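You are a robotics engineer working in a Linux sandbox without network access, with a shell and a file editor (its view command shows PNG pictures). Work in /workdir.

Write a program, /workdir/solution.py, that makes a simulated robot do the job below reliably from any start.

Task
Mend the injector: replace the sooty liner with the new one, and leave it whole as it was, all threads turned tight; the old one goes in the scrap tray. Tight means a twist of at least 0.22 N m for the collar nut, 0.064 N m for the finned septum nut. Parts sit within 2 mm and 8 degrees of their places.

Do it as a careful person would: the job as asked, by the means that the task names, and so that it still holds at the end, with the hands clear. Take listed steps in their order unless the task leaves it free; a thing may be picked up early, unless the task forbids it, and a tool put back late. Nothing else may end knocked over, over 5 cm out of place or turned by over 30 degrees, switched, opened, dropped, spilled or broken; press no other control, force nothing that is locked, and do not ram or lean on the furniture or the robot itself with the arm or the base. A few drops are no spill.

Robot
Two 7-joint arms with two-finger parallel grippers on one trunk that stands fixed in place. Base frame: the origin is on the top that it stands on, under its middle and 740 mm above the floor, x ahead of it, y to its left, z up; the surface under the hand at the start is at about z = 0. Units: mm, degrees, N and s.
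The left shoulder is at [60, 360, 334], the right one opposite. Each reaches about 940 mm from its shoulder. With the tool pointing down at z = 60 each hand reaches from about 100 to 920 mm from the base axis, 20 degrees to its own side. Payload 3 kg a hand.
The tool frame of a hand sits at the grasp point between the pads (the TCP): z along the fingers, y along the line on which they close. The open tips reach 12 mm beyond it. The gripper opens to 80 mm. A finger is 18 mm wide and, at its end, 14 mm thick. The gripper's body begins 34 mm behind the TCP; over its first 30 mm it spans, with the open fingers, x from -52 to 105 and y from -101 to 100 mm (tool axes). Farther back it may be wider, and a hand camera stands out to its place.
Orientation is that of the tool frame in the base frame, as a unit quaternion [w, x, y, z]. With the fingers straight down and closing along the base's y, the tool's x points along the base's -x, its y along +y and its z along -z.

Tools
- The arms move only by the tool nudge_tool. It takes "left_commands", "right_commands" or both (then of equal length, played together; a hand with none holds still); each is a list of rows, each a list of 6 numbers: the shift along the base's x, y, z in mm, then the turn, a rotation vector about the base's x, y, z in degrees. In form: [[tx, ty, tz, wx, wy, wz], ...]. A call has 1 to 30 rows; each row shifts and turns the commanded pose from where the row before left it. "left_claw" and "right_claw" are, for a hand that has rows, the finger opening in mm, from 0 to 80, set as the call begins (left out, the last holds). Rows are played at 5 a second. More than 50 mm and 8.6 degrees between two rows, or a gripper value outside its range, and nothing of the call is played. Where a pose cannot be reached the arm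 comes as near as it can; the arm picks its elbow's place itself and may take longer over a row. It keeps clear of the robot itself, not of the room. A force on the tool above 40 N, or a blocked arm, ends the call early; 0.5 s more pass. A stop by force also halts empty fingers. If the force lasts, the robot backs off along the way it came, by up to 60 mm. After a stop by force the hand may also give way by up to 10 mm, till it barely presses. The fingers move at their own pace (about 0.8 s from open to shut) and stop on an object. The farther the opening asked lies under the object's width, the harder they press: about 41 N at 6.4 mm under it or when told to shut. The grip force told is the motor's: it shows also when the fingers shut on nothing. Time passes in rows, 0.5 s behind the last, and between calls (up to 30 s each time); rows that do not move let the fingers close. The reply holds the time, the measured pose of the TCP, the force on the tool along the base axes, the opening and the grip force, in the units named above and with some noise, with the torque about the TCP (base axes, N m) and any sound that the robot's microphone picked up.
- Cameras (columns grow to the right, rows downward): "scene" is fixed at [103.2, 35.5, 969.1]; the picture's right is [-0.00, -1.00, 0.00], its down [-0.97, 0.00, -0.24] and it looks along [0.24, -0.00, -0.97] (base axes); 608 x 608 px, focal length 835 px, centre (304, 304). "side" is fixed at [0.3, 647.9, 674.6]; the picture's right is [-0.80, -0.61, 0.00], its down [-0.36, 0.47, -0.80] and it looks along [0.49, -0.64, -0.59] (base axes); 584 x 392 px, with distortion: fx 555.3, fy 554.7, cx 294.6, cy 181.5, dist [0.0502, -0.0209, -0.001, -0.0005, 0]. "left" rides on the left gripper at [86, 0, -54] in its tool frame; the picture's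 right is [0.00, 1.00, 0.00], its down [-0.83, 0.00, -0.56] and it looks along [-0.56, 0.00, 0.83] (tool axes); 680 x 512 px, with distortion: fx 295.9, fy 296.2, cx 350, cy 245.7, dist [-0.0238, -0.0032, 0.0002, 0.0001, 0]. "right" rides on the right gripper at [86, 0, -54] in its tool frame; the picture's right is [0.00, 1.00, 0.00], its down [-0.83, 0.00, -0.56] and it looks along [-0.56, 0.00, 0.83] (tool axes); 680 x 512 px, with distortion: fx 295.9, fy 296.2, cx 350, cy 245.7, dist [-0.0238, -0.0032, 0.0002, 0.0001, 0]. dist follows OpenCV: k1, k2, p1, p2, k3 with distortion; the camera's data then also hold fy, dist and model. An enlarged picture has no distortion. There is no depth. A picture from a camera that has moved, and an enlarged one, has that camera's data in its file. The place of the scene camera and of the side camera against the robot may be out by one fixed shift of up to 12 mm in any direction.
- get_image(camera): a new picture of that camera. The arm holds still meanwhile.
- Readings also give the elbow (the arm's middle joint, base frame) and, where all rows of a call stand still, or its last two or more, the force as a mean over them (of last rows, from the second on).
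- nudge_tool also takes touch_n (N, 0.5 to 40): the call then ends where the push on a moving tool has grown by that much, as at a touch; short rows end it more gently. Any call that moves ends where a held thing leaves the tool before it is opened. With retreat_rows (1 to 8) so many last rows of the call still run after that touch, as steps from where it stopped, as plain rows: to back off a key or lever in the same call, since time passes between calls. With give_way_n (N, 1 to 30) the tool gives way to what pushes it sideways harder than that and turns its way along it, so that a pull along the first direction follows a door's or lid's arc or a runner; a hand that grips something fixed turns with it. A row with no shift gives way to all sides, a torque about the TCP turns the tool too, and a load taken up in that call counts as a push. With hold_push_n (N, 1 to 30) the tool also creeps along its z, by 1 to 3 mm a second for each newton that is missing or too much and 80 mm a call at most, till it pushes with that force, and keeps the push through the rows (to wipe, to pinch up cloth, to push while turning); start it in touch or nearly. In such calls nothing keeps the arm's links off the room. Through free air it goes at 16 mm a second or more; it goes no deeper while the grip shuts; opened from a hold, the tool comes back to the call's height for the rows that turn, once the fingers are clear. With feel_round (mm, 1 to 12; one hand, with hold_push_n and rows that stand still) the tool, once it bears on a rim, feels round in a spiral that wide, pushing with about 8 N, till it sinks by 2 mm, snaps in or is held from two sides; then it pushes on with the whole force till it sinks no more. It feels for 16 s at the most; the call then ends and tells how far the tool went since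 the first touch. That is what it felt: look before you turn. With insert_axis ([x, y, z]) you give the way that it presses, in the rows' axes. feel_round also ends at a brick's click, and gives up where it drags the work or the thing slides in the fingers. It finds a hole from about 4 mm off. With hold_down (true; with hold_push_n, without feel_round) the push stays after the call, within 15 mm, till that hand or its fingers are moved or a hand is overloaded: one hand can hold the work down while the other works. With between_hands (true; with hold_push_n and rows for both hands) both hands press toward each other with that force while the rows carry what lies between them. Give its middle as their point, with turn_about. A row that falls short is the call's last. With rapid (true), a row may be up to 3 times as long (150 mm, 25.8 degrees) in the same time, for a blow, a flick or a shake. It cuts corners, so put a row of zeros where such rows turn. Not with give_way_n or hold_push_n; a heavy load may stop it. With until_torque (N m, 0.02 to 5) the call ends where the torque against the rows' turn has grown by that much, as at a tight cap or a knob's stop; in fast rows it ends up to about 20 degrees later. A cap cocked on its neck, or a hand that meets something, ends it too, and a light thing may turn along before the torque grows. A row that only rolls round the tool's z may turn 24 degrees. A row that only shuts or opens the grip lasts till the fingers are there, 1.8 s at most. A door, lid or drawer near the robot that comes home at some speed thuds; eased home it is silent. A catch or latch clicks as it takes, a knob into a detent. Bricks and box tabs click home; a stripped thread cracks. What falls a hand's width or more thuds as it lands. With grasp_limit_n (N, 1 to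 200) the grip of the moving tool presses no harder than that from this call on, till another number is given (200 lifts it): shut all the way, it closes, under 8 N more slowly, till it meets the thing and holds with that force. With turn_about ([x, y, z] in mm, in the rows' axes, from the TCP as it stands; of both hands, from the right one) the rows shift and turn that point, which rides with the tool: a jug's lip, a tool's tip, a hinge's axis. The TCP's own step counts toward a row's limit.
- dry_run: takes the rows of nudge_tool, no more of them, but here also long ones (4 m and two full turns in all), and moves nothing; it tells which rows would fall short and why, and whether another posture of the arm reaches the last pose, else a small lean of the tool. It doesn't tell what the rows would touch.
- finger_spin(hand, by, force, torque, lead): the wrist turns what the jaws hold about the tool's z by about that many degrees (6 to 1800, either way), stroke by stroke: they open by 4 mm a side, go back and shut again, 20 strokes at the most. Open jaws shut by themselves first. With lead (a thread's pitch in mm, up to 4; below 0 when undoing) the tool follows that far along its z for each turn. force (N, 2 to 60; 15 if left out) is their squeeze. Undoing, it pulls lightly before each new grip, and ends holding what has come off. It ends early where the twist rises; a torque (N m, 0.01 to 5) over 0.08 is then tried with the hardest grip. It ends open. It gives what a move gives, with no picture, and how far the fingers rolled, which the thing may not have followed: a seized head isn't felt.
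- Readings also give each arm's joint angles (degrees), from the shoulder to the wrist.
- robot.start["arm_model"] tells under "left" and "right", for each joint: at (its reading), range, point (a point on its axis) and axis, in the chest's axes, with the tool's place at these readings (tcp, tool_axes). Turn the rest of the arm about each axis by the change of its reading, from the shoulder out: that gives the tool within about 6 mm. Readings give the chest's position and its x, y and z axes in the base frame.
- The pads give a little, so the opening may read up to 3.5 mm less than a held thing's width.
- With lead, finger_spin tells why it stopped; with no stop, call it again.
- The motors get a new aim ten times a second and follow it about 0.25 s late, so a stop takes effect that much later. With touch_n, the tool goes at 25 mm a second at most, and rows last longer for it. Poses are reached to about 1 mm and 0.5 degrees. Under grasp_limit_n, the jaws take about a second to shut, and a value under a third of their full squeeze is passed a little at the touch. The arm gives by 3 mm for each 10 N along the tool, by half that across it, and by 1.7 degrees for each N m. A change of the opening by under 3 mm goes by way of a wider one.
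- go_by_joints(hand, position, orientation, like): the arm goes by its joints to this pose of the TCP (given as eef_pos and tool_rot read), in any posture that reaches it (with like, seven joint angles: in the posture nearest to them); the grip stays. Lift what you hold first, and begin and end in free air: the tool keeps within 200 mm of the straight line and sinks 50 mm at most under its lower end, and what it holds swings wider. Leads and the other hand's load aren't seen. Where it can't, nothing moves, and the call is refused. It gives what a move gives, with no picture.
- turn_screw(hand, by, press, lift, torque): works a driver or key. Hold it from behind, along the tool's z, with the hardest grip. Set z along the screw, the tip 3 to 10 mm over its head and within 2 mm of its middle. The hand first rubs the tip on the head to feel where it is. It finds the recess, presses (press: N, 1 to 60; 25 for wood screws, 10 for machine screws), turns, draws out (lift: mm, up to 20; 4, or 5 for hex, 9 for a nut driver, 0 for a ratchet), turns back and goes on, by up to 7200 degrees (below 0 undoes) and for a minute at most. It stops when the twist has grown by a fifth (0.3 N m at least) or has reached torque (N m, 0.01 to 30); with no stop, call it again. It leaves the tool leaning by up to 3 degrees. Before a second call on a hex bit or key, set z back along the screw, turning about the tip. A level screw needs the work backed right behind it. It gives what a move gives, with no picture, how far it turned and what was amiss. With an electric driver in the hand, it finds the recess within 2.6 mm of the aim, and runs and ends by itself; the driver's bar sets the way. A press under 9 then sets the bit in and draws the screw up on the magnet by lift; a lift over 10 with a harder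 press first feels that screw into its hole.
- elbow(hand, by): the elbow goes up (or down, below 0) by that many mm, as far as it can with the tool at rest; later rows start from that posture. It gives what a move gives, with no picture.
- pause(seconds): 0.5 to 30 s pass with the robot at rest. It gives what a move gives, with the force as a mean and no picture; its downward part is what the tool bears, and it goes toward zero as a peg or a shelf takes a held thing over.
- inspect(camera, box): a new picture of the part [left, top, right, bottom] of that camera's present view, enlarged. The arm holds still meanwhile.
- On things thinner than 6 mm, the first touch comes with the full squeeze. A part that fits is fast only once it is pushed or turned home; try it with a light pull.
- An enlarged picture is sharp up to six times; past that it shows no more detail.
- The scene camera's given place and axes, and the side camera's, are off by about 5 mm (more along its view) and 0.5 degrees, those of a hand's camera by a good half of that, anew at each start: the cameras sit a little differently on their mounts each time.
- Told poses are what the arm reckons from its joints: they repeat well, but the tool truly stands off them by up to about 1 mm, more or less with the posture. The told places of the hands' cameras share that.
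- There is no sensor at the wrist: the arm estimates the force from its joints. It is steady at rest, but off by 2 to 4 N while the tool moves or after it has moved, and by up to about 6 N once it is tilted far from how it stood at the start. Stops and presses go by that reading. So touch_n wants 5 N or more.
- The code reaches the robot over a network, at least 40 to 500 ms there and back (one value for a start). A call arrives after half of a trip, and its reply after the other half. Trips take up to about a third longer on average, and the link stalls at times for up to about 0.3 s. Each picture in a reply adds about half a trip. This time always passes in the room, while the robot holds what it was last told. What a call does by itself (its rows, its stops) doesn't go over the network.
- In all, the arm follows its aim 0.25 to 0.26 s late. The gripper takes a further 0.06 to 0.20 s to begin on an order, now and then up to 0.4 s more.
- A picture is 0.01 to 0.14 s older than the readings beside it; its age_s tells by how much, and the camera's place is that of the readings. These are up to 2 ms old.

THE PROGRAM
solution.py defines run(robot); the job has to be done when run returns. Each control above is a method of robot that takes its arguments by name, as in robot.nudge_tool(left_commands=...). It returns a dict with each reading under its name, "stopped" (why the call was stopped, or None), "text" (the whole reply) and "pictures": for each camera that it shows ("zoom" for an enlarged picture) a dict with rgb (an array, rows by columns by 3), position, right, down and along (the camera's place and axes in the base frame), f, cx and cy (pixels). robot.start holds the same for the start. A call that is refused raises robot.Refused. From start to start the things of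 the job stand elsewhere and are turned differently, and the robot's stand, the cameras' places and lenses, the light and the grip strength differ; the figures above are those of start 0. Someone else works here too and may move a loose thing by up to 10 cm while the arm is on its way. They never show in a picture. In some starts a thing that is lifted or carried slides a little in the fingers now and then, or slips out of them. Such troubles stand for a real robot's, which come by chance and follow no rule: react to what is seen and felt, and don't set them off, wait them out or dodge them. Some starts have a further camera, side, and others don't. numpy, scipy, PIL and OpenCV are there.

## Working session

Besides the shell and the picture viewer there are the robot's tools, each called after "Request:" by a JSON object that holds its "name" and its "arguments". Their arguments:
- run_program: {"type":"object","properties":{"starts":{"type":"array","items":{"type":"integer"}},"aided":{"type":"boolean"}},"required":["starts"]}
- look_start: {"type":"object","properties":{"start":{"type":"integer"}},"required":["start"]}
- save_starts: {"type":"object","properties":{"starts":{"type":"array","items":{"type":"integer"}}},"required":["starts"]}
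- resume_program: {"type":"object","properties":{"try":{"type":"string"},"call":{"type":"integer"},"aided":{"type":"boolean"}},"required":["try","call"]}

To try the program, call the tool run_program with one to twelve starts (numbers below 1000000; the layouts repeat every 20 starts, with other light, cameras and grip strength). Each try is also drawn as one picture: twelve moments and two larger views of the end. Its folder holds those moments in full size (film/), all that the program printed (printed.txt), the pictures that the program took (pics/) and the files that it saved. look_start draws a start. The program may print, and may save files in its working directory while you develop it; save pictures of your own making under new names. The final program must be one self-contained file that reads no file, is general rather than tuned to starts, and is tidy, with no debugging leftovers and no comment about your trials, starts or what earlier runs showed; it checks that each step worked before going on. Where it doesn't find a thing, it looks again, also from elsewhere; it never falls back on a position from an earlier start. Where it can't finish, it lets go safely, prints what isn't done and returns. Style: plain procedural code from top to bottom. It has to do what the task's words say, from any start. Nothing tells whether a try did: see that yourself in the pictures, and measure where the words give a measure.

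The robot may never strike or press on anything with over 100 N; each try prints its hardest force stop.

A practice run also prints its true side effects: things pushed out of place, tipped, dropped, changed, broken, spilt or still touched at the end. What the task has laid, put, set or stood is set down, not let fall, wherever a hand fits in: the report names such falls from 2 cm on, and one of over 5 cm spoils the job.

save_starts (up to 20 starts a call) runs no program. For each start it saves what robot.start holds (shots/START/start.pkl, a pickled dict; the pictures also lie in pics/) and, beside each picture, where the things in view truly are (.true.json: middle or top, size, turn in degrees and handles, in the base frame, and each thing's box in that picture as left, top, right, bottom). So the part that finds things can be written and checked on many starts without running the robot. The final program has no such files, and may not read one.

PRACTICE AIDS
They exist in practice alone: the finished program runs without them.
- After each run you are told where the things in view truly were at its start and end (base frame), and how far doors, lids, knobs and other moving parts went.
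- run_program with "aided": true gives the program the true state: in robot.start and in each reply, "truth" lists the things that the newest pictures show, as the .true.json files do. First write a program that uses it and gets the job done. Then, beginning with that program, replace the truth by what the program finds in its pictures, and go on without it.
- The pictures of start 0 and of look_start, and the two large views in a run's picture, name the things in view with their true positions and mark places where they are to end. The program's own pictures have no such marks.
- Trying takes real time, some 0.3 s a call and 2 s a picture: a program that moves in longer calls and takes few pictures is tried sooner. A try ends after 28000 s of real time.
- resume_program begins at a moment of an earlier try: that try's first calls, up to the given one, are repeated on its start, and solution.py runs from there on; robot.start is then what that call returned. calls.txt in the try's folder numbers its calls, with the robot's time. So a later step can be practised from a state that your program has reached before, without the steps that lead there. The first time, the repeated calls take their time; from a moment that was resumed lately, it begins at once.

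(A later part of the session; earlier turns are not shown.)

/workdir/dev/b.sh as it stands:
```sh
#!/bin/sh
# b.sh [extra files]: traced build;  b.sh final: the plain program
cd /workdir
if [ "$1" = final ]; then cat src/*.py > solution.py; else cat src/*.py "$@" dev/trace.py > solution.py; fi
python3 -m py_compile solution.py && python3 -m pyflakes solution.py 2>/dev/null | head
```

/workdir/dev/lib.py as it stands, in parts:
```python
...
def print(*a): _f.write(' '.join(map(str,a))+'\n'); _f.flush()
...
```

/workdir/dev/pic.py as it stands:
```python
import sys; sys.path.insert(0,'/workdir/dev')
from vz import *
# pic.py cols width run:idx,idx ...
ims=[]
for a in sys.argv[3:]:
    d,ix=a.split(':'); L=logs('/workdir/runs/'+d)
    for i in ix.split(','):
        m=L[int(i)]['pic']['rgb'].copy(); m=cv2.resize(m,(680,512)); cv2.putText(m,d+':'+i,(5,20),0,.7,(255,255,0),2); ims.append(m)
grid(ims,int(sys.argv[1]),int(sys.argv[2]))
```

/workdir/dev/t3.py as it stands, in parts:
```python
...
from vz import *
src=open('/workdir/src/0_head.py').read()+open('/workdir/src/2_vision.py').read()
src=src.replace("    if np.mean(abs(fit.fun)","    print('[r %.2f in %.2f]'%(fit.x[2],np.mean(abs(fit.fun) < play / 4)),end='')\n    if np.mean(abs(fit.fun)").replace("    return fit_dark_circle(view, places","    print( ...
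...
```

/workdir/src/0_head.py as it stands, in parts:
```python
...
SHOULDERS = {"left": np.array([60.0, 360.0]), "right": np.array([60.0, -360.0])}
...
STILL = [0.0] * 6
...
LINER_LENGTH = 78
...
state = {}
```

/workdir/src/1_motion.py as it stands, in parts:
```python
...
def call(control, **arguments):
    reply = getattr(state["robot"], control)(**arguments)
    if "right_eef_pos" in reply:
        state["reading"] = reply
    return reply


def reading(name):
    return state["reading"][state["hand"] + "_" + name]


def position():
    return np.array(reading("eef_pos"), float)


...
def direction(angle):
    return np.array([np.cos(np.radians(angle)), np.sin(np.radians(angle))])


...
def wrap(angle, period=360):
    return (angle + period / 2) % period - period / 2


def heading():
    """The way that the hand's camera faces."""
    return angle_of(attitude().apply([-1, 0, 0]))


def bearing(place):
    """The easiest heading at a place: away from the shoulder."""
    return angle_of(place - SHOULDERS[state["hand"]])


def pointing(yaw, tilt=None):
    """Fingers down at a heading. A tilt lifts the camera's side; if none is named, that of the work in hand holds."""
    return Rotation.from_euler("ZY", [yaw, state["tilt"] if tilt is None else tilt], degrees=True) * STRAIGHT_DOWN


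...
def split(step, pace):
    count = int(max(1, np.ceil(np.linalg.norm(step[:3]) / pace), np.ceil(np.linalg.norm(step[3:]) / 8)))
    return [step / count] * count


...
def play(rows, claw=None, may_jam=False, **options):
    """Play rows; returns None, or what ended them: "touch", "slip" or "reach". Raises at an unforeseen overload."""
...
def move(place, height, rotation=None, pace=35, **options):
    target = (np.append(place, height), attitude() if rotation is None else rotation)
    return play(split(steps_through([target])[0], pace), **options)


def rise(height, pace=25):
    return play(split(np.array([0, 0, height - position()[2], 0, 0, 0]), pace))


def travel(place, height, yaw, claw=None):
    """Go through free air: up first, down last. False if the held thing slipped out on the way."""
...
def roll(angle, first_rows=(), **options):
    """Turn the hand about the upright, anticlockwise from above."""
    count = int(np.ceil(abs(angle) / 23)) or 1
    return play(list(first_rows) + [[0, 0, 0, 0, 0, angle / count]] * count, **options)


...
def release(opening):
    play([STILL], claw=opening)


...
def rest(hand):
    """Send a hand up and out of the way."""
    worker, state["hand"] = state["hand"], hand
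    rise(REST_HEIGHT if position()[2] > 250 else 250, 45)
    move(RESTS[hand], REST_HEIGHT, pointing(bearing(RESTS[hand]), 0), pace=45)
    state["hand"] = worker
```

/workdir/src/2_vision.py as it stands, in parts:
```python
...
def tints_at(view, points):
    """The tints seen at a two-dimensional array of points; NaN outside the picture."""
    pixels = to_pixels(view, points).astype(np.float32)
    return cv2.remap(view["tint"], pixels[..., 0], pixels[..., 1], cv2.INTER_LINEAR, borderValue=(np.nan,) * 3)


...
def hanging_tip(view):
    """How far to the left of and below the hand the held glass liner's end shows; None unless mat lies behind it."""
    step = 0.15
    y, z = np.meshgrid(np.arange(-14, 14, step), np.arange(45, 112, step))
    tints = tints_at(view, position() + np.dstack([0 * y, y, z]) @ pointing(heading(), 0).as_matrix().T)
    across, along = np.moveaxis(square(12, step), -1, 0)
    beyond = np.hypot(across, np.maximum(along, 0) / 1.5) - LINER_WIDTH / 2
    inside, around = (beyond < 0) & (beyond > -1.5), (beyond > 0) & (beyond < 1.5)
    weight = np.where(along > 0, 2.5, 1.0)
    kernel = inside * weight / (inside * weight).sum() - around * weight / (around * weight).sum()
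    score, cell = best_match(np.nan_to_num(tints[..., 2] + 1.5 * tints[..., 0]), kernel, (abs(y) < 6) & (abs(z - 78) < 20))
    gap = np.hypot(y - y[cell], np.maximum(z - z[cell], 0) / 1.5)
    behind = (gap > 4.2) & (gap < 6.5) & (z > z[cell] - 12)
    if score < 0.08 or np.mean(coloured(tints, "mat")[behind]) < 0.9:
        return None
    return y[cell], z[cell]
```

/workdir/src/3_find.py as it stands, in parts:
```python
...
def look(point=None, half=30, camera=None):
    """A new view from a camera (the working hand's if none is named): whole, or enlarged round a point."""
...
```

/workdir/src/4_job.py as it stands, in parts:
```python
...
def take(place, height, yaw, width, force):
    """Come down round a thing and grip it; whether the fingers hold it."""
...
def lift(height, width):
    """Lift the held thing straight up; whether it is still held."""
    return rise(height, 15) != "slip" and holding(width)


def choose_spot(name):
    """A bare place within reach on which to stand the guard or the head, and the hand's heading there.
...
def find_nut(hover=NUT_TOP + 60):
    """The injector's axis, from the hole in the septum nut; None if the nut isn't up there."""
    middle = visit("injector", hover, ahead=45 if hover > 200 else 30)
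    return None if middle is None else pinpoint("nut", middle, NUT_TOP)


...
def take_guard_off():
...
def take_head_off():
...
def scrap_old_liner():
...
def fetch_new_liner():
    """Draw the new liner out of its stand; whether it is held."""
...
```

```bash
cd /workdir && python3 - <<'E'
def sub(f,a,b,n=1):
    s=open(f).read(); assert s.count(a)>=1,(f,a); open(f,'w').write(s.replace(a,b,n))
V='src/2_vision.py'
sub(V,'''    tints = tints_at(view, position() + np.dstack([0 * y, y, z]) @ pointing(heading(), 0).as_matrix().T)
''','''    upright = pointing(heading(), 0)
    tints = tints_at(view, position() + np.dstack([0 * y, y, z]) @ upright.as_matrix().T)
    eye = upright.inv().apply(view["position"] - position())
    stretch = (LINER_LENGTH - eye[2]) / eye[0]
''')
sub(V,'np.maximum(along, 0) / 1.5)','np.maximum(along, 0) / stretch)')
sub(V,'np.maximum(z - z[cell], 0) / 1.5)','np.maximum(z - z[cell], 0) / stretch)')
E
cat > dev/x4.py <<'E'

import random
def truth(name):
    for cam in ('right','scene','side'):
        if cam not in state['lenses']: continue
        r=state['robot'].get_image(camera=cam); _N[0]+=1
        for t in r['truth']:
            if t['name']==name and 'centre' in t: return t
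def drop_towards(place,height,name,low):
    u=random.uniform(0.15,1.5); p=position()
    goal=p[:2]+min(u,1)*(place-p[:2])
    if u<1:
        rows=split(np.r_[goal-p[:2],0,0,0,0],35); play(rows[:-1] or [STILL]); play(rows[-1:]+[rows[-1]],claw=reading('opening')+8)
    else:
        move(goal,p[2]-(u-1)*2*(p[2]-low)); release(reading('opening')+6)
    h=[l for l in state['reading']['text'].split('\n') if 'heard' in l]
    r=call('pause',seconds=3); h+=[l for l in r['text'].split('\n') if 'heard' in l]
    release(80); rise(300); look()
    t=truth(name); print(name,'u=%.2f'%u,np.round(goal).tolist(),h,t and {k:t[k] for k in t if k in('centre','size','yaw')})
    if not t: return None
    c=np.array(t['centre'],float); y=bearing(c[:2])
    try:
        if np.linalg.norm(c[:2]-SHOULDERS['right'])>270 and c[2]>-20:
            travel(c[:2]+40*direction(y),190,y); look(); look(c,60)
            if name=='heat guard':
                for o in (100,-80): roll(o-wrap(heading()-y)); look(c,60)
                roll(wrap(y-heading()))
    except RuntimeError as e: print(e)
    return c[:2]
def x4():
    random.seed(int(state['reading']['left_eef_pos'][0]*100+position()[1]*10))
    axis=find_nut(); spot=choose_spot('guard')
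    take(axis,104,bearing(axis),50,25); lift(207,50)
    c=drop_towards(spot[0],207,'heat guard',100)
    if c is None or np.linalg.norm(c-axis)<30: take_guard_off()
    else: state['parked']['guard']=(c,0)
    global park,lay_in_tray
    def park(name,place,yaw):
        c=drop_towards(place,169,'finned septum nut',80); state['parked']['head']=(c if c is not None else place,0); return True
    take_head_off()
    def lay_in_tray():
        drop_towards(state['plates']['tray'][0],189,'sooty liner',120); return True
    try: scrap_old_liner()
    except RuntimeError: pass
    fetch_new_liner(); state['tilt']=0
    drop_towards(state['plates']['injector'][0]+[0,30],189,'liner',185)
    rest('right'); look(camera='scene')
def job(): return [('ready',get_ready),('x',x4)]
E
dev/b.sh dev/x4.py
```

```text
(no output)
```

Request:
{"name": "run_program", "arguments": {"starts": [300,301,302,303,304,305,307,308,309,312,314,319], "aided": true}}

```text
start 300: the program ran to its end; ended at 239 s after 157 calls; force stops 0; side effects: inlet worn was dropped, not set down; picture: runs/021_start300/film.png
truly, at the start (base frame, mm): injector base middle [385.0, 111.0, 42.0], turned -110.0 degrees; liner middle [348.0, 290.0, 47.0], turned -90.0 degrees; injector head middle [385.0, 111.0, 102.0], turned -110.0 degrees; collar nut middle [385.0, 111.0, 83.0], turned -110.0 degrees; finned septum nut middle [385.0, 111.0, 123.0], turned -110.0 degrees; heat guard middle [385.0, 111.0, 77.0], turned -110.0 degrees; scrap tray top [327.0, -129.0, 4.0], turned -74.0 degrees; injector leaflet middle [601.0, 98.0, 133.0], turned -83.0 degrees; purple glove carton middle [630.0, -285.0, 35.0], turned -96.0 degrees; green wipes box middle [630.0, 485.0, 40.0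], turned -82.0 degrees; scrap tray middle [327.0, -129.0, 11.0], turned -74.0 degrees; new liner stand middle [340.0, 290.0, 21.0], turned -90.0 degrees
truly, at the end (base frame, mm): injector base middle [385.0, 111.0, 42.0], turned -110.0 degrees; liner middle [369.0, 226.0, 4.0], turned -72.0 degrees; injector head middle [401.0, 53.0, 30.0], turned -129.0 degrees; collar nut middle [401.0, 53.0, 30.0], turned 55.0 degrees; finned septum nut middle [417.0, 40.0, 30.0], turned -129.0 degrees; heat guard middle [249.0, 90.0, 37.0], turned -110.0 degrees; sooty liner middle [403.0, 18.0, 4.0], turned -106.0 degrees; scrap tray top [327.0, -129.0, 4.0], turned -74.0 degrees; purple glove carton middle [630.0, -285.0, 35.0], turned -96.0 degrees; scrap tray middle [327.0, -129.0, 11.0], turned -74.0 degrees; green wipes box middle [630.0, 485.0, 40.0], turned -82.0 degrees
heat guard u=1.18 [250.0, 90.0] ['heard: thud'] {'centre': [249.0, 90.0, 37.0], 'size': [51.0, 50.0, 74.0], 'yaw': -110.0}
finned septum nut u=0.17 [397.0, 90.0] [] {'centre': [417.0, 40.0, 30.0], 'size': [30.0, 30.0, 17.0], 'yaw': -129.0}
sooty liner u=0.46 [358.0, 2.0] ['heard: thud'] {'centre': [403.0, 18.0, 4.0], 'size': [10.0, 10.0, 78.0], 'yaw': -106.0}
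liner u=0.76 [380.0, 159.0] ['heard: thud'] {'centre': [369.0, 226.0, 4.0], 'size': [10.0, 10.0, 78.0], 'yaw': -72.0}
The injector is mended.

start 301: the program ran to its end; ended at 199 s after 159 calls; force stops 0; side effects: inlet worn was dropped, not set down; picture: runs/021_start301/film.png
truly, at the start (base frame, mm): injector base middle [240.0, 44.0, 42.0], turned -70.0 degrees; liner middle [332.0, 220.0, 47.0], turned -88.0 degrees; collar nut middle [240.0, 44.0, 83.0], turned -70.0 degrees; finned septum nut middle [240.0, 44.0, 123.0], turned -70.0 degrees; heat guard middle [240.0, 44.0, 77.0], turned -70.0 degrees; scrap tray top [322.0, -175.0, 4.0], turned -122.0 degrees; injector leaflet middle [593.0, 50.0, 133.0], turned -101.0 degrees; purple glove carton middle [630.0, -335.0, 35.0], turned -96.0 degrees; green wipes box middle [630.0, 435.0, 40.0], turned -82.0 degrees; new liner stand middle [324.0, 220.0, 21.0], turned -88.0 degrees
truly, at the end (base frame, mm): injector base middle [240.0, 43.0, 42.0], turned -70.0 degrees; liner middle [263.0, 163.0, 4.0], turned -100.0 degrees; collar nut middle [361.0, -50.0, 9.0], turned -48.0 degrees; finned septum nut middle [365.0, -48.0, 42.0], turned -63.0 degrees; heat guard middle [349.0, 57.0, 37.0], turned -70.0 degrees; sooty liner middle [272.0, -87.0, 4.0], turned -7.0 degrees; scrap tray top [322.0, -175.0, 4.0], turned -122.0 degrees; purple glove carton middle [630.0, -335.0, 35.0], turned -96.0 degrees; scrap tray middle [322.0, -175.0, 11.0], turned -122.0 degrees; green wipes box middle [630.0, 435.0, 40.0], turned -82.0 degrees
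heat guard u=0.97 [376.0, 60.0] ['heard: thud'] {'centre': [349.0, 57.0, 37.0], 'size': [51.0, 50.0, 74.0], 'yaw': -70.0}
finned septum nut u=1.17 [360.0, -50.0] ['heard: thud'] {'centre': [365.0, -48.0, 42.0], 'size': [30.0, 30.0, 17.0], 'yaw': -63.0}
sooty liner u=0.52 [280.0, -68.0] ['heard: thud'] {'centre': [272.0, -87.0, 4.0], 'size': [10.0, 10.0, 78.0], 'yaw': -7.0}
liner u=1.37 [241.0, 76.0] [] {'centre': [263.0, 163.0, 4.0], 'size': [10.0, 10.0, 78.0], 'yaw': -100.0}
The injector is mended.

start 302: the program ran to its end; ended at 270 s after 176 calls; force stops 0; side effects: inlet worn was dropped, not set down; picture: runs/021_start302/film.png
truly, at the start (base frame, mm): injector base middle [276.0, 74.0, 42.0], turned -116.0 degrees; liner middle [294.0, 261.0, 47.0], turned -77.0 degrees; collar nut middle [276.0, 74.0, 83.0], turned -116.0 degrees; finned septum nut middle [276.0, 74.0, 123.0], turned -116.0 degrees; heat guard middle [276.0, 74.0, 77.0], turned -116.0 degrees; scrap tray top [266.0, -115.0, 4.0], turned -101.0 degrees; injector leaflet middle [571.0, 119.0, 133.0], turned -88.0 degrees; purple glove carton middle [580.0, -285.0, 35.0], turned -96.0 degrees; green wipes box middle [580.0, 485.0, 40.0], turned -82.0 degrees; new liner stand middle [286.0, 259.0, 21.0], turned -77.0 degrees; scrap tray middle [266.0, -115.0, 11.0], turned -101.0 degrees
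truly, at the end (base frame, mm): injector base middle [276.0, 74.0, 42.0], turned -116.0 degrees; liner middle [262.0, 145.0, 18.0], turned -35.0 degrees; injector head middle [193.0, 95.0, 16.0], turned -85.0 degrees; collar nut middle [194.0, 95.0, 16.0], turned -85.0 degrees; finned septum nut middle [173.0, 93.0, 16.0], turned -85.0 degrees; heat guard middle [400.0, 9.0, 37.0], turned -107.0 degrees; sooty liner middle [277.0, -124.0, 8.0], turned -163.0 degrees; scrap tray top [266.0, -115.0, 4.0], turned -101.0 degrees; purple glove carton middle [580.0, -285.0, 35.0], turned -96.0 degrees; green wipes box middle [580.0, 485.0, 40.0], turned -82.0 degrees; scrap tray middle [266.0, -115.0, 11.0], turned -101.0 degrees
heat guard u=0.36 [320.0, 52.0] [] {'centre': [276.0, 74.0, 78.0], 'size': [51.0, 50.0, 74.0], 'yaw': -116.0}
finned septum nut u=0.35 [235.0, 79.0] ['heard: thud'] {'centre': [173.0, 93.0, 16.0], 'size': [30.0, 30.0, 17.0], 'yaw': -85.0}
sooty liner u=0.95 [264.0, -108.0] ['heard: thud'] {'centre': [277.0, -124.0, 8.0], 'size': [10.0, 10.0, 78.0], 'yaw': -163.0}
liner u=0.25 [284.0, 154.0] ['heard: thud'] {'centre': [262.0, 145.0, 18.0], 'size': [10.0, 10.0, 78.0], 'yaw': -35.0}
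The injector is mended.

start 303: the program ran to its end; ended at 276 s after 157 calls; force stops 0; side effects: inlet worn was dropped, not set down; picture: runs/021_start303/film.png
truly, at the start (base frame, mm): injector base middle [334.0, 61.0, 42.0], turned -94.0 degrees; liner middle [229.0, 225.0, 47.0], turned -90.0 degrees; collar nut middle [334.0, 61.0, 83.0], turned -94.0 degrees; finned septum nut middle [334.0, 61.0, 123.0], turned -94.0 degrees; heat guard middle [334.0, 61.0, 77.0], turned -94.0 degrees; scrap tray top [239.0, -138.0, 4.0], turned -121.0 degrees; injector leaflet middle [520.0, 3.0, 133.0], turned -86.0 degrees; purple glove carton middle [530.0, -335.0, 35.0], turned -96.0 degrees; green wipes box middle [530.0, 435.0, 40.0], turned -82.0 degrees; scrap tray middle [239.0, -138.0, 11.0], turned -121.0 degrees
truly, at the end (base frame, mm): injector base middle [333.0, 61.0, 42.0], turned -94.0 degrees; liner middle [335.0, 94.0, 53.0], turned -107.0 degrees; collar nut middle [236.0, 28.0, 9.0], turned -63.0 degrees; finned septum nut middle [236.0, 28.0, 43.0], turned -98.0 degrees; heat guard middle [244.0, 120.0, 26.0], turned -38.0 degrees; sooty liner middle [269.0, -62.0, 4.0], turned -136.0 degrees; scrap tray top [239.0, -138.0, 4.0], turned -121.0 degrees; purple glove carton middle [530.0, -335.0, 35.0], turned -96.0 degrees; green wipes box middle [530.0, 435.0, 40.0], turned -82.0 degrees; scrap tray middle [239.0, -138.0, 11.0], turned -121.0 degrees; centrifuge stop key middle [401.0, 854.0, 166.0], slid to -0.0 (shut 0.0, open 2.0)
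truly, parts that move: centrifuge stop key slides from 0 (shut) to 2 (open) mm: -0 at the start, -0 to -0 on the way, -0 at the end
heat guard u=1.39 [210.0, 60.0] [] {'centre': [244.0, 120.0, 26.0], 'size': [51.0, 50.0, 74.0], 'yaw': -38.0}
finned septum nut u=0.83 [222.0, 27.0] ['heard: thud'] {'centre': [236.0, 28.0, 43.0], 'size': [30.0, 30.0, 17.0], 'yaw': -98.0}
sooty liner u=0.16 [319.0, 30.0] ['heard: thud'] {'centre': [269.0, -62.0, 4.0], 'size': [10.0, 10.0, 78.0], 'yaw': -136.0}
liner u=1.12 [335.0, 94.0] [] {'centre': [335.0, 94.0, 53.0], 'size': [10.0, 10.0, 78.0], 'yaw': -107.0}
The injector is mended.

start 304: the program ran to its end; ended at 267 s after 176 calls; force stops 0; side effects: inlet worn was dropped, not set down; picture: runs/021_start304/film.png
truly, at the start (base frame, mm): injector base middle [350.0, -13.0, 42.0], turned -65.0 degrees; liner middle [288.0, 182.0, 47.0], turned -89.0 degrees; injector head middle [350.0, -13.0, 102.0], turned -65.0 degrees; collar nut middle [350.0, -13.0, 83.0], turned -65.0 degrees; finned septum nut middle [350.0, -13.0, 123.0], turned -65.0 degrees; heat guard middle [350.0, -13.0, 77.0], turned -65.0 degrees; scrap tray top [269.0, -203.0, 4.0], turned -96.0 degrees; injector leaflet middle [569.0, 13.0, 133.0], turned -93.0 degrees; purple glove carton middle [580.0, -385.0, 35.0], turned -96.0 degrees; green wipes box middle [580.0, 385.0, 40.0], turned -82.0 degrees; new liner stand middle [280.0, 182.0, 21.0], turned -89.0 degrees; scrap tray middle [269.0, -203.0, 11.0], turned -96.0 degrees
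truly, at the end (base frame, mm): injector base middle [349.0, -14.0, 42.0], turned -65.0 degrees; liner middle [262.0, 111.0, 4.0], turned 117.0 degrees; injector head middle [422.0, 151.0, 24.0], turned -73.0 degrees; collar nut middle [426.0, 146.0, 16.0], turned -37.0 degrees; finned septum nut middle [416.0, 161.0, 41.0], turned -73.0 degrees; heat guard middle [220.0, -20.0, 37.0], turned -74.0 degrees; sooty liner middle [299.0, -132.0, 39.0], turned -63.0 degrees; scrap tray top [269.0, -203.0, 4.0], turned -96.0 degrees; purple glove carton middle [580.0, -385.0, 35.0], turned -96.0 degrees; scrap tray middle [269.0, -203.0, 11.0], turned -96.0 degrees; centrifuge stop key middle [452.0, 804.0, 166.0], slid to -0.0 (shut 0.0, open 2.0); green wipes box middle [580.0, 385.0, 40.0], turned -82.0 degrees; centrifuge start key middle [452.0, 844.0, 166.0], slid to -0.0 (shut 0.0, open 2.0)
truly, parts that move: centrifuge stop key slides from 0 (shut) to 2 (open) mm: -0 at the start, -0 to -0 on the way, -0 at the end; centrifuge start key slides from 0 (shut) to 2 (open) mm: -0 at the start, -0 to -0 on the way, -0 at the end
heat guard u=1.40 [220.0, -20.0] [] {'centre': [350.0, -13.0, 78.0], 'size': [51.0, 50.0, 74.0], 'yaw': -65.0}
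finned septum nut u=1.39 [430.0, 140.0] [] {'centre': [416.0, 161.0, 41.0], 'size': [30.0, 30.0, 17.0], 'yaw': -73.0}
sooty liner u=0.80 [287.0, -161.0] ['heard: thud'] {'centre': [299.0, -132.0, 39.0], 'size': [10.0, 10.0, 78.0], 'yaw': -63.0}
liner u=0.64 [340.0, 41.0] ['heard: thud'] {'centre': [262.0, 111.0, 4.0], 'size': [10.0, 10.0, 78.0], 'yaw': 117.0}
The injector is mended.

start 305: the program ran to its end; ended at 237 s after 159 calls; force stops 0; side effects: none; picture: runs/021_start305/film.png
truly, at the start (base frame, mm): injector base middle [332.0, -74.0, 42.0], turned -49.0 degrees; liner middle [339.0, 118.0, 47.0], turned -74.0 degrees; injector head middle [332.0, -74.0, 102.0], turned -49.0 degrees; collar nut middle [332.0, -74.0, 83.0], turned -49.0 degrees; finned septum nut middle [332.0, -74.0, 123.0], turned -49.0 degrees; heat guard middle [332.0, -74.0, 77.0], turned -49.0 degrees; scrap tray top [348.0, -262.0, 4.0], turned -103.0 degrees; injector leaflet middle [604.0, -18.0, 133.0], turned -86.0 degrees; scrap tray middle [348.0, -262.0, 11.0], turned -103.0 degrees; new liner stand middle [331.0, 116.0, 21.0], turned -74.0 degrees; green wipes box middle [630.0, 335.0, 40.0], turned -82.0 degrees; purple glove carton middle [630.0, -435.0, 35.0], turned -96.0 degrees
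truly, at the end (base frame, mm): injector base middle [332.0, -74.0, 42.0], turned -49.0 degrees; liner middle [360.0, 46.0, 4.0], turned 82.0 degrees; collar nut middle [208.0, -96.0, 9.0], turned -12.0 degrees; finned septum nut middle [208.0, -96.0, 43.0], turned -44.0 degrees; heat guard middle [246.0, 33.0, 26.0], turned 36.0 degrees; sooty liner middle [344.0, -262.0, 43.0], turned -51.0 degrees; scrap tray top [348.0, -262.0, 4.0], turned -103.0 degrees; purple glove carton middle [630.0, -435.0, 35.0], turned -96.0 degrees; scrap tray middle [348.0, -262.0, 11.0], turned -103.0 degrees
heat guard u=0.19 [312.0, -54.0] ['heard: thud'] {'centre': [246.0, 33.0, 26.0], 'size': [51.0, 50.0, 74.0], 'yaw': 36.0}
finned septum nut u=1.43 [200.0, -90.0] [] {'centre': [208.0, -96.0, 43.0], 'size': [30.0, 30.0, 17.0], 'yaw': -44.0}
sooty liner u=1.29 [343.0, -261.0] [] {'centre': [344.0, -262.0, 43.0], 'size': [10.0, 10.0, 78.0], 'yaw': -51.0}
liner u=1.00 [332.0, -42.0] [] {'centre': [360.0, 46.0, 4.0], 'size': [10.0, 10.0, 78.0], 'yaw': 82.0}
The injector is mended.

start 307: the program ran to its end; ended at 236 s after 152 calls; force stops 0; side effects: inlet worn was dropped, not set down; picture: runs/021_start307/film.png
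truly, at the start (base frame, mm): injector base middle [327.0, 116.0, 42.0], turned -118.0 degrees; liner middle [304.0, 278.0, 47.0], turned -88.0 degrees; collar nut middle [327.0, 116.0, 83.0], turned -118.0 degrees; finned septum nut middle [327.0, 116.0, 123.0], turned -118.0 degrees; heat guard middle [327.0, 116.0, 77.0], turned -118.0 degrees; scrap tray top [287.0, -90.0, 4.0], turned -80.0 degrees; injector leaflet middle [555.0, 99.0, 133.0], turned -95.0 degrees; green wipes box middle [580.0, 485.0, 40.0], turned -82.0 degrees; purple glove carton middle [580.0, -285.0, 35.0], turned -96.0 degrees
truly, at the end (base frame, mm): injector base middle [327.0, 115.0, 42.0], turned -118.0 degrees; liner middle [349.0, 197.0, 14.0], turned 32.0 degrees; injector head middle [232.0, 44.0, 16.0], turned -26.0 degrees; collar nut middle [231.0, 42.0, 16.0], turned -27.0 degrees; finned septum nut middle [241.0, 63.0, 16.0], turned -26.0 degrees; heat guard middle [378.0, 487.0, 26.0], turned 156.0 degrees; sooty liner middle [286.0, -90.0, 43.0], turned -111.0 degrees; scrap tray top [287.0, -90.0, 4.0], turned -80.0 degrees; purple glove carton middle [580.0, -285.0, 35.0], turned -96.0 degrees; green wipes box middle [580.0, 485.0, 40.0], turned -82.0 degrees; scrap tray middle [287.0, -90.0, 11.0], turned -80.0 degrees
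heat guard u=0.85 [398.0, 255.0] ['heard: thud'] {'centre': [378.0, 487.0, 26.0], 'size': [51.0, 50.0, 74.0], 'yaw': 156.0}
the hand can't reach the place it needs
finned septum nut u=0.15 [309.0, 116.0] [] {'centre': [241.0, 63.0, 16.0], 'size': [30.0, 30.0, 17.0], 'yaw': -26.0}
sooty liner u=1.08 [286.0, -91.0] ['heard: thud'] {'centre': [286.0, -90.0, 43.0], 'size': [10.0, 10.0, 78.0], 'yaw': -111.0}
liner u=1.12 [329.0, 148.0] [] {'centre': [349.0, 197.0, 14.0], 'size': [10.0, 10.0, 78.0], 'yaw': 32.0}
The injector is mended.

start 308: the program ran to its end; ended at 222 s after 159 calls; force stops 0; side effects: inlet worn was dropped, not set down; picture: runs/021_start308/film.png
truly, at the start (base frame, mm): injector base middle [284.0, 65.0, 42.0], turned -150.0 degrees; liner middle [353.0, 262.0, 47.0], turned -63.0 degrees; collar nut middle [284.0, 65.0, 83.0], turned -150.0 degrees; finned septum nut middle [284.0, 65.0, 123.0], turned -150.0 degrees; heat guard middle [284.0, 65.0, 77.0], turned -150.0 degrees; scrap tray top [345.0, -124.0, 4.0], turned -109.0 degrees; injector leaflet middle [621.0, 173.0, 133.0], turned -90.0 degrees; purple glove carton middle [630.0, -285.0, 35.0], turned -96.0 degrees; green wipes box middle [630.0, 485.0, 40.0], turned -82.0 degrees; new liner stand middle [346.0, 259.0, 21.0], turned -63.0 degrees
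truly, at the end (base frame, mm): injector base middle [284.0, 64.0, 42.0], turned -149.0 degrees; liner middle [252.0, 302.0, 4.0], turned -130.0 degrees; collar nut middle [420.0, 99.0, 9.0], turned -117.0 degrees; finned septum nut middle [420.0, 100.0, 43.0], turned -147.0 degrees; heat guard middle [565.0, -184.0, 26.0], turned -48.0 degrees; sooty liner middle [299.0, -47.0, 18.0], turned -137.0 degrees; scrap tray top [345.0, -124.0, 4.0], turned -109.0 degrees; purple glove carton middle [630.0, -285.0, 35.0], turned -96.0 degrees; scrap tray middle [345.0, -124.0, 11.0], turned -109.0 degrees; green wipes box middle [630.0, 485.0, 40.0], turned -82.0 degrees
heat guard u=1.33 [420.0, 100.0] [] {'centre': [565.0, -184.0, 26.0], 'size': [51.0, 50.0, 74.0], 'yaw': -48.0}
finned septum nut u=1.00 [420.0, 100.0] ['heard: thud'] {'centre': [420.0, 100.0, 43.0], 'size': [30.0, 30.0, 17.0], 'yaw': -147.0}
sooty liner u=0.66 [319.0, -60.0] [] {'centre': [299.0, -47.0, 18.0], 'size': [10.0, 10.0, 78.0], 'yaw': -137.0}
liner u=0.87 [290.0, 107.0] ['heard: thud'] {'centre': [252.0, 302.0, 4.0], 'size': [10.0, 10.0, 78.0], 'yaw': -130.0}
The injector is mended.

start 309: the program ran to its end; ended at 215 s after 158 calls; force stops 0; side effects: inlet worn was dropped, not set down; picture: runs/021_start309/film.png
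truly, at the start (base frame, mm): injector base middle [320.0, 96.0, 42.0], turned -111.0 degrees; liner middle [335.0, 274.0, 47.0], turned -93.0 degrees; collar nut middle [320.0, 96.0, 83.0], turned -111.0 degrees; finned septum nut middle [320.0, 96.0, 123.0], turned -111.0 degrees; heat guard middle [320.0, 96.0, 77.0], turned -111.0 degrees; scrap tray top [342.0, -89.0, 4.0], turned -88.0 degrees; purple glove carton middle [630.0, -285.0, 35.0], turned -96.0 degrees; injector leaflet middle [591.0, 158.0, 133.0], turned -93.0 degrees; green wipes box middle [630.0, 485.0, 40.0], turned -82.0 degrees; new liner stand middle [327.0, 275.0, 21.0], turned -93.0 degrees
truly, at the end (base frame, mm): injector base middle [320.0, 96.0, 42.0], turned -111.0 degrees; liner middle [325.0, 169.0, 17.0], turned -175.0 degrees; collar nut middle [220.0, -11.0, 9.0], turned -91.0 degrees; finned septum nut middle [220.0, -10.0, 43.0], turned -111.0 degrees; heat guard middle [236.0, 104.0, 37.0], turned -112.0 degrees; sooty liner middle [382.0, -51.0, 18.0], turned -11.0 degrees; scrap tray top [342.0, -89.0, 4.0], turned -88.0 degrees; purple glove carton middle [630.0, -285.0, 35.0], turned -96.0 degrees; scrap tray middle [342.0, -89.0, 11.0], turned -88.0 degrees; green wipes box middle [630.0, 485.0, 40.0], turned -82.0 degrees
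heat guard u=0.83 [221.0, 108.0] ['heard: thud'] {'centre': [236.0, 104.0, 37.0], 'size': [51.0, 50.0, 74.0], 'yaw': -112.0}
finned septum nut u=1.04 [220.0, -10.0] ['heard: thud'] {'centre': [220.0, -10.0, 43.0], 'size': [30.0, 30.0, 17.0], 'yaw': -111.0}
sooty liner u=0.73 [337.0, -37.0] ['heard: thud'] {'centre': [382.0, -51.0, 18.0], 'size': [10.0, 10.0, 78.0], 'yaw': -11.0}
liner u=0.53 [326.0, 156.0] ['heard: thud'] {'centre': [325.0, 169.0, 17.0], 'size': [10.0, 10.0, 78.0], 'yaw': -175.0}
The injector is mended.

start 312: the program ran to its end; ended at 208 s after 158 calls; force stops 0; side effects: inlet worn was dropped, not set down; picture: runs/021_start312/film.png
truly, at the start (base frame, mm): injector base middle [341.0, -44.0, 42.0], turned -97.0 degrees; liner middle [301.0, 110.0, 47.0], turned -89.0 degrees; injector head middle [341.0, -44.0, 102.0], turned -97.0 degrees; collar nut middle [341.0, -44.0, 83.0], turned -97.0 degrees; finned septum nut middle [341.0, -44.0, 123.0], turned -97.0 degrees; heat guard middle [341.0, -44.0, 77.0], turned -97.0 degrees; scrap tray top [305.0, -269.0, 4.0], turned -81.0 degrees; injector leaflet middle [570.0, -112.0, 133.0], turned -93.0 degrees; purple glove carton middle [580.0, -435.0, 35.0], turned -96.0 degrees; scrap tray middle [305.0, -269.0, 11.0], turned -81.0 degrees; green wipes box middle [580.0, 335.0, 40.0], turned -82.0 degrees; new liner stand middle [293.0, 110.0, 21.0], turned -89.0 degrees
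truly, at the end (base frame, mm): injector base middle [341.0, -44.0, 42.0], turned -97.0 degrees; liner middle [282.0, 23.0, 7.0], turned -1.0 degrees; collar nut middle [268.0, -34.0, 12.0], turned -73.0 degrees; finned septum nut middle [259.0, -33.0, 41.0], turned -94.0 degrees; heat guard middle [88.0, -35.0, 26.0], turned 91.0 degrees; sooty liner middle [306.0, -247.0, 8.0], turned -177.0 degrees; scrap tray top [305.0, -269.0, 4.0], turned -81.0 degrees; purple glove carton middle [580.0, -435.0, 35.0], turned -96.0 degrees; scrap tray middle [305.0, -269.0, 11.0], turned -81.0 degrees; injector leaflet middle [570.0, -112.0, 133.0], turned -93.0 degrees; white mailer right inner wall middle [270.0, -482.0, -98.0], turned to 0.0 degrees (shut 90.0, open 0.0); green wipes box middle [580.0, 335.0, 40.0], turned -82.0 degrees
truly, parts that move: white mailer right inner wall turns from 90 (shut) to 0 (open) degrees: 0 at the start, 0 to 0 on the way, 0 at the end
heat guard u=0.37 [295.0, -34.0] [] {'centre': [88.0, -35.0, 26.0], 'size': [51.0, 50.0, 74.0], 'yaw': 91.0}
finned septum nut u=0.52 [288.0, -37.0] ['heard: thud'] {'centre': [259.0, -33.0, 41.0], 'size': [30.0, 30.0, 17.0], 'yaw': -94.0}
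sooty liner u=1.25 [303.0, -274.0] [] {'centre': [306.0, -247.0, 8.0], 'size': [10.0, 10.0, 78.0], 'yaw': -177.0}
liner u=0.20 [325.0, 26.0] ['heard: thud'] {'centre': [282.0, 23.0, 7.0], 'size': [10.0, 10.0, 78.0], 'yaw': -1.0}
The injector is mended.

start 314: the program ran to its end; ended at 199 s after 159 calls; force stops 0; side effects: inlet worn was dropped, not set down; picture: runs/021_start314/film.png
truly, at the start (base frame, mm): injector base middle [244.0, 79.0, 42.0], turned -144.0 degrees; liner middle [298.0, 240.0, 47.0], turned -90.0 degrees; collar nut middle [244.0, 79.0, 83.0], turned -144.0 degrees; finned septum nut middle [244.0, 79.0, 123.0], turned -144.0 degrees; heat guard middle [244.0, 79.0, 77.0], turned -144.0 degrees; scrap tray top [304.0, -191.0, 4.0], turned -82.0 degrees; injector leaflet middle [542.0, 1.0, 133.0], turned -86.0 degrees; purple glove carton middle [580.0, -335.0, 35.0], turned -96.0 degrees; green wipes box middle [580.0, 435.0, 40.0], turned -82.0 degrees; scrap tray middle [304.0, -191.0, 11.0], turned -82.0 degrees
truly, at the end (base frame, mm): injector base middle [243.0, 79.0, 42.0], turned -144.0 degrees; liner middle [326.0, 177.0, 4.0], turned 82.0 degrees; collar nut middle [390.0, 111.0, 9.0], turned -114.0 degrees; finned septum nut middle [390.0, 112.0, 43.0], turned -143.0 degrees; heat guard middle [363.0, -47.0, 26.0], turned -129.0 degrees; sooty liner middle [316.0, -105.0, 17.0], turned -44.0 degrees; scrap tray top [304.0, -191.0, 4.0], turned -82.0 degrees; purple glove carton middle [580.0, -335.0, 35.0], turned -96.0 degrees; scrap tray middle [304.0, -191.0, 11.0], turned -82.0 degrees; green wipes box middle [580.0, 435.0, 40.0], turned -82.0 degrees
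heat guard u=0.44 [278.0, 40.0] [] {'centre': [363.0, -47.0, 26.0], 'size': [51.0, 50.0, 74.0], 'yaw': -129.0}
finned septum nut u=1.23 [390.0, 110.0] [] {'centre': [390.0, 112.0, 43.0], 'size': [30.0, 30.0, 17.0], 'yaw': -143.0}
sooty liner u=0.66 [281.0, -98.0] [] {'centre': [316.0, -105.0, 17.0], 'size': [10.0, 10.0, 78.0], 'yaw': -44.0}
liner u=0.67 [254.0, 126.0] ['heard: thud'] {'centre': [326.0, 177.0, 4.0], 'size': [10.0, 10.0, 78.0], 'yaw': 82.0}
The injector is mended.

start 319: the program ran to its end; ended at 215 s after 158 calls; force stops 0; side effects: inlet worn was dropped, not set down; picture: runs/021_start319/film.png
truly, at the start (base frame, mm): injector base middle [380.0, 42.0, 42.0], turned -94.0 degrees; liner middle [331.0, 214.0, 47.0], turned -89.0 degrees; collar nut middle [380.0, 42.0, 83.0], turned -94.0 degrees; finned septum nut middle [380.0, 42.0, 123.0], turned -94.0 degrees; heat guard middle [380.0, 42.0, 77.0], turned -94.0 degrees; scrap tray top [305.0, -124.0, 4.0], turned -109.0 degrees; injector leaflet middle [600.0, 63.0, 133.0], turned -84.0 degrees; purple glove carton middle [630.0, -335.0, 35.0], turned -96.0 degrees; green wipes box middle [630.0, 435.0, 40.0], turned -82.0 degrees; new liner stand middle [323.0, 214.0, 21.0], turned -89.0 degrees
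truly, at the end (base frame, mm): injector base middle [380.0, 42.0, 42.0], turned -94.0 degrees; liner middle [310.0, 142.0, 4.0], turned 112.0 degrees; injector head middle [456.0, -93.0, 22.0], turned -95.0 degrees; collar nut middle [456.0, -93.0, 9.0], turned -69.0 degrees; finned septum nut middle [456.0, -93.0, 43.0], turned -95.0 degrees; heat guard middle [260.0, 61.0, 37.0], turned -94.0 degrees; sooty liner middle [358.0, -56.0, 4.0], turned -88.0 degrees; scrap tray top [305.0, -124.0, 4.0], turned -109.0 degrees; purple glove carton middle [630.0, -335.0, 35.0], turned -96.0 degrees; scrap tray middle [305.0, -124.0, 11.0], turned -109.0 degrees; green wipes box middle [630.0, 435.0, 40.0], turned -82.0 degrees
heat guard u=1.01 [260.0, 60.0] ['heard: thud'] {'centre': [260.0, 61.0, 37.0], 'size': [51.0, 50.0, 74.0], 'yaw': -94.0}
finned septum nut u=0.92 [454.0, -89.0] ['heard: thud'] {'centre': [456.0, -93.0, 43.0], 'size': [30.0, 30.0, 17.0], 'yaw': -95.0}
sooty liner u=0.31 [358.0, -9.0] [] {'centre': [358.0, -56.0, 4.0], 'size': [10.0, 10.0, 78.0], 'yaw': -88.0}
liner u=0.34 [364.0, 110.0] ['heard: thud'] {'centre': [310.0, 142.0, 4.0], 'size': [10.0, 10.0, 78.0], 'yaw': 112.0}
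The injector is mended.
```

```bash
cd /workdir && grep -H "left the tool" runs/021*/log.txt | sed -e 's/ j=\[[^]]*\]//' | cut -c1-200; grep -n "pic" runs/021_start303/log.txt | cut -c1-60 | tr '\n' ' '; python3 dev/pic.py 5 400 021_start303:11,12,13,14,15 021_start305:11,12,13,14,15 021_start308:11,12,13,14,15 021_start314:11,12,13,14,15 021_start312:11,12,13,14,15
```

```text
runs/021_start302/log.txt:#32 t=42.4 r [0.0, 0.0, 103.0, 0.0] -> p=[276.0, 75.1, 206.7] y=64.0 F=[-0.6, -0.5, -2.8] Tz=0.09 o=13.6 g=0.0 STOP:row 7 (right hand): the held thing left the tool; the comm
runs/021_start304/log.txt:#32 t=40.8 r [0.0, 0.0, 103.6, 0.0] -> p=[350.0, -14.1, 182.9] y=50.1 F=[-1.6, -1.0, 0.3] Tz=-0.1 o=19.8 g=0.1 STOP:row 7 (right hand): the held thing left the tool; the comm
3:  #1 pic0 scene [0, 0, 608, 608] 12: #7 pic1 right [0, 0, 680, 512] 14: #8 pic2 right [249, 93, 419, 220] 18:  #10 pic3 right [269, 130, 427, 248] 21:  #12 pic4 right [318, 191, 459, 297] 24:  #14 pic5 right [230, 162, 378, 274] 27:  #16 pic6 right [244, 232, 449, 386] 30:  #18 pic7 right [247, 234, 450, 387] 33:  #20 pic8 right [244, 234, 448, 387] 39:#24 pic9 right [0, 0, 680, 512] 41:#25 pic10 right [257, 129, 445, 271] 59:#38 pic11 right [0, 0, 680, 512] 62:#42 pic12 right [0, 0, 680, 512] 63:#43 pic13 right [233, 38, 461, 210] 65:#45 pic14 right [296, 111, 498, 264] 67:#47 pic15 right [191, 89, 401, 247] 71: #50 pic16 right [0, 0, 680, 512] 73: #51 pic17 right [251, 133, 439, 275] 121: #89 pic18 right [0, 0, 680, 512] 123: #90 pic19 right [254, 133, 441, 274] 142: #104 pic20 right [0, 0, 680, 512] 145: #108 pic21 right [0, 0, 680, 512] 146: #109 pic22 right [224, 39, 469, 224] 150: #112 pic23 right [0, 0, 680, 512] 152: #113 pic24 right [260, 137, 439, 272] 167: #125 pic25 right [0, 0, 680, 512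] 169: #128 pic26 right [0, 0, 680, 512] 170: #129 pic27 right [243, 40, 453, 199] 172:  #130 pic28 right [0, 0, 680, 512] 183: #135 pic29 right [0, 0, 680, 512] 185: #136 pic30 right [251, 203, 460, 361] 203:#149 pic31 right [0, 0, 680, 512] 205:#152 pic32 right [0, 0, 680, 512] 206:#153 pic33 right [218, 38, 475, 231] 209:#156 pic34 scene [0, 0, 608, 608] 
```

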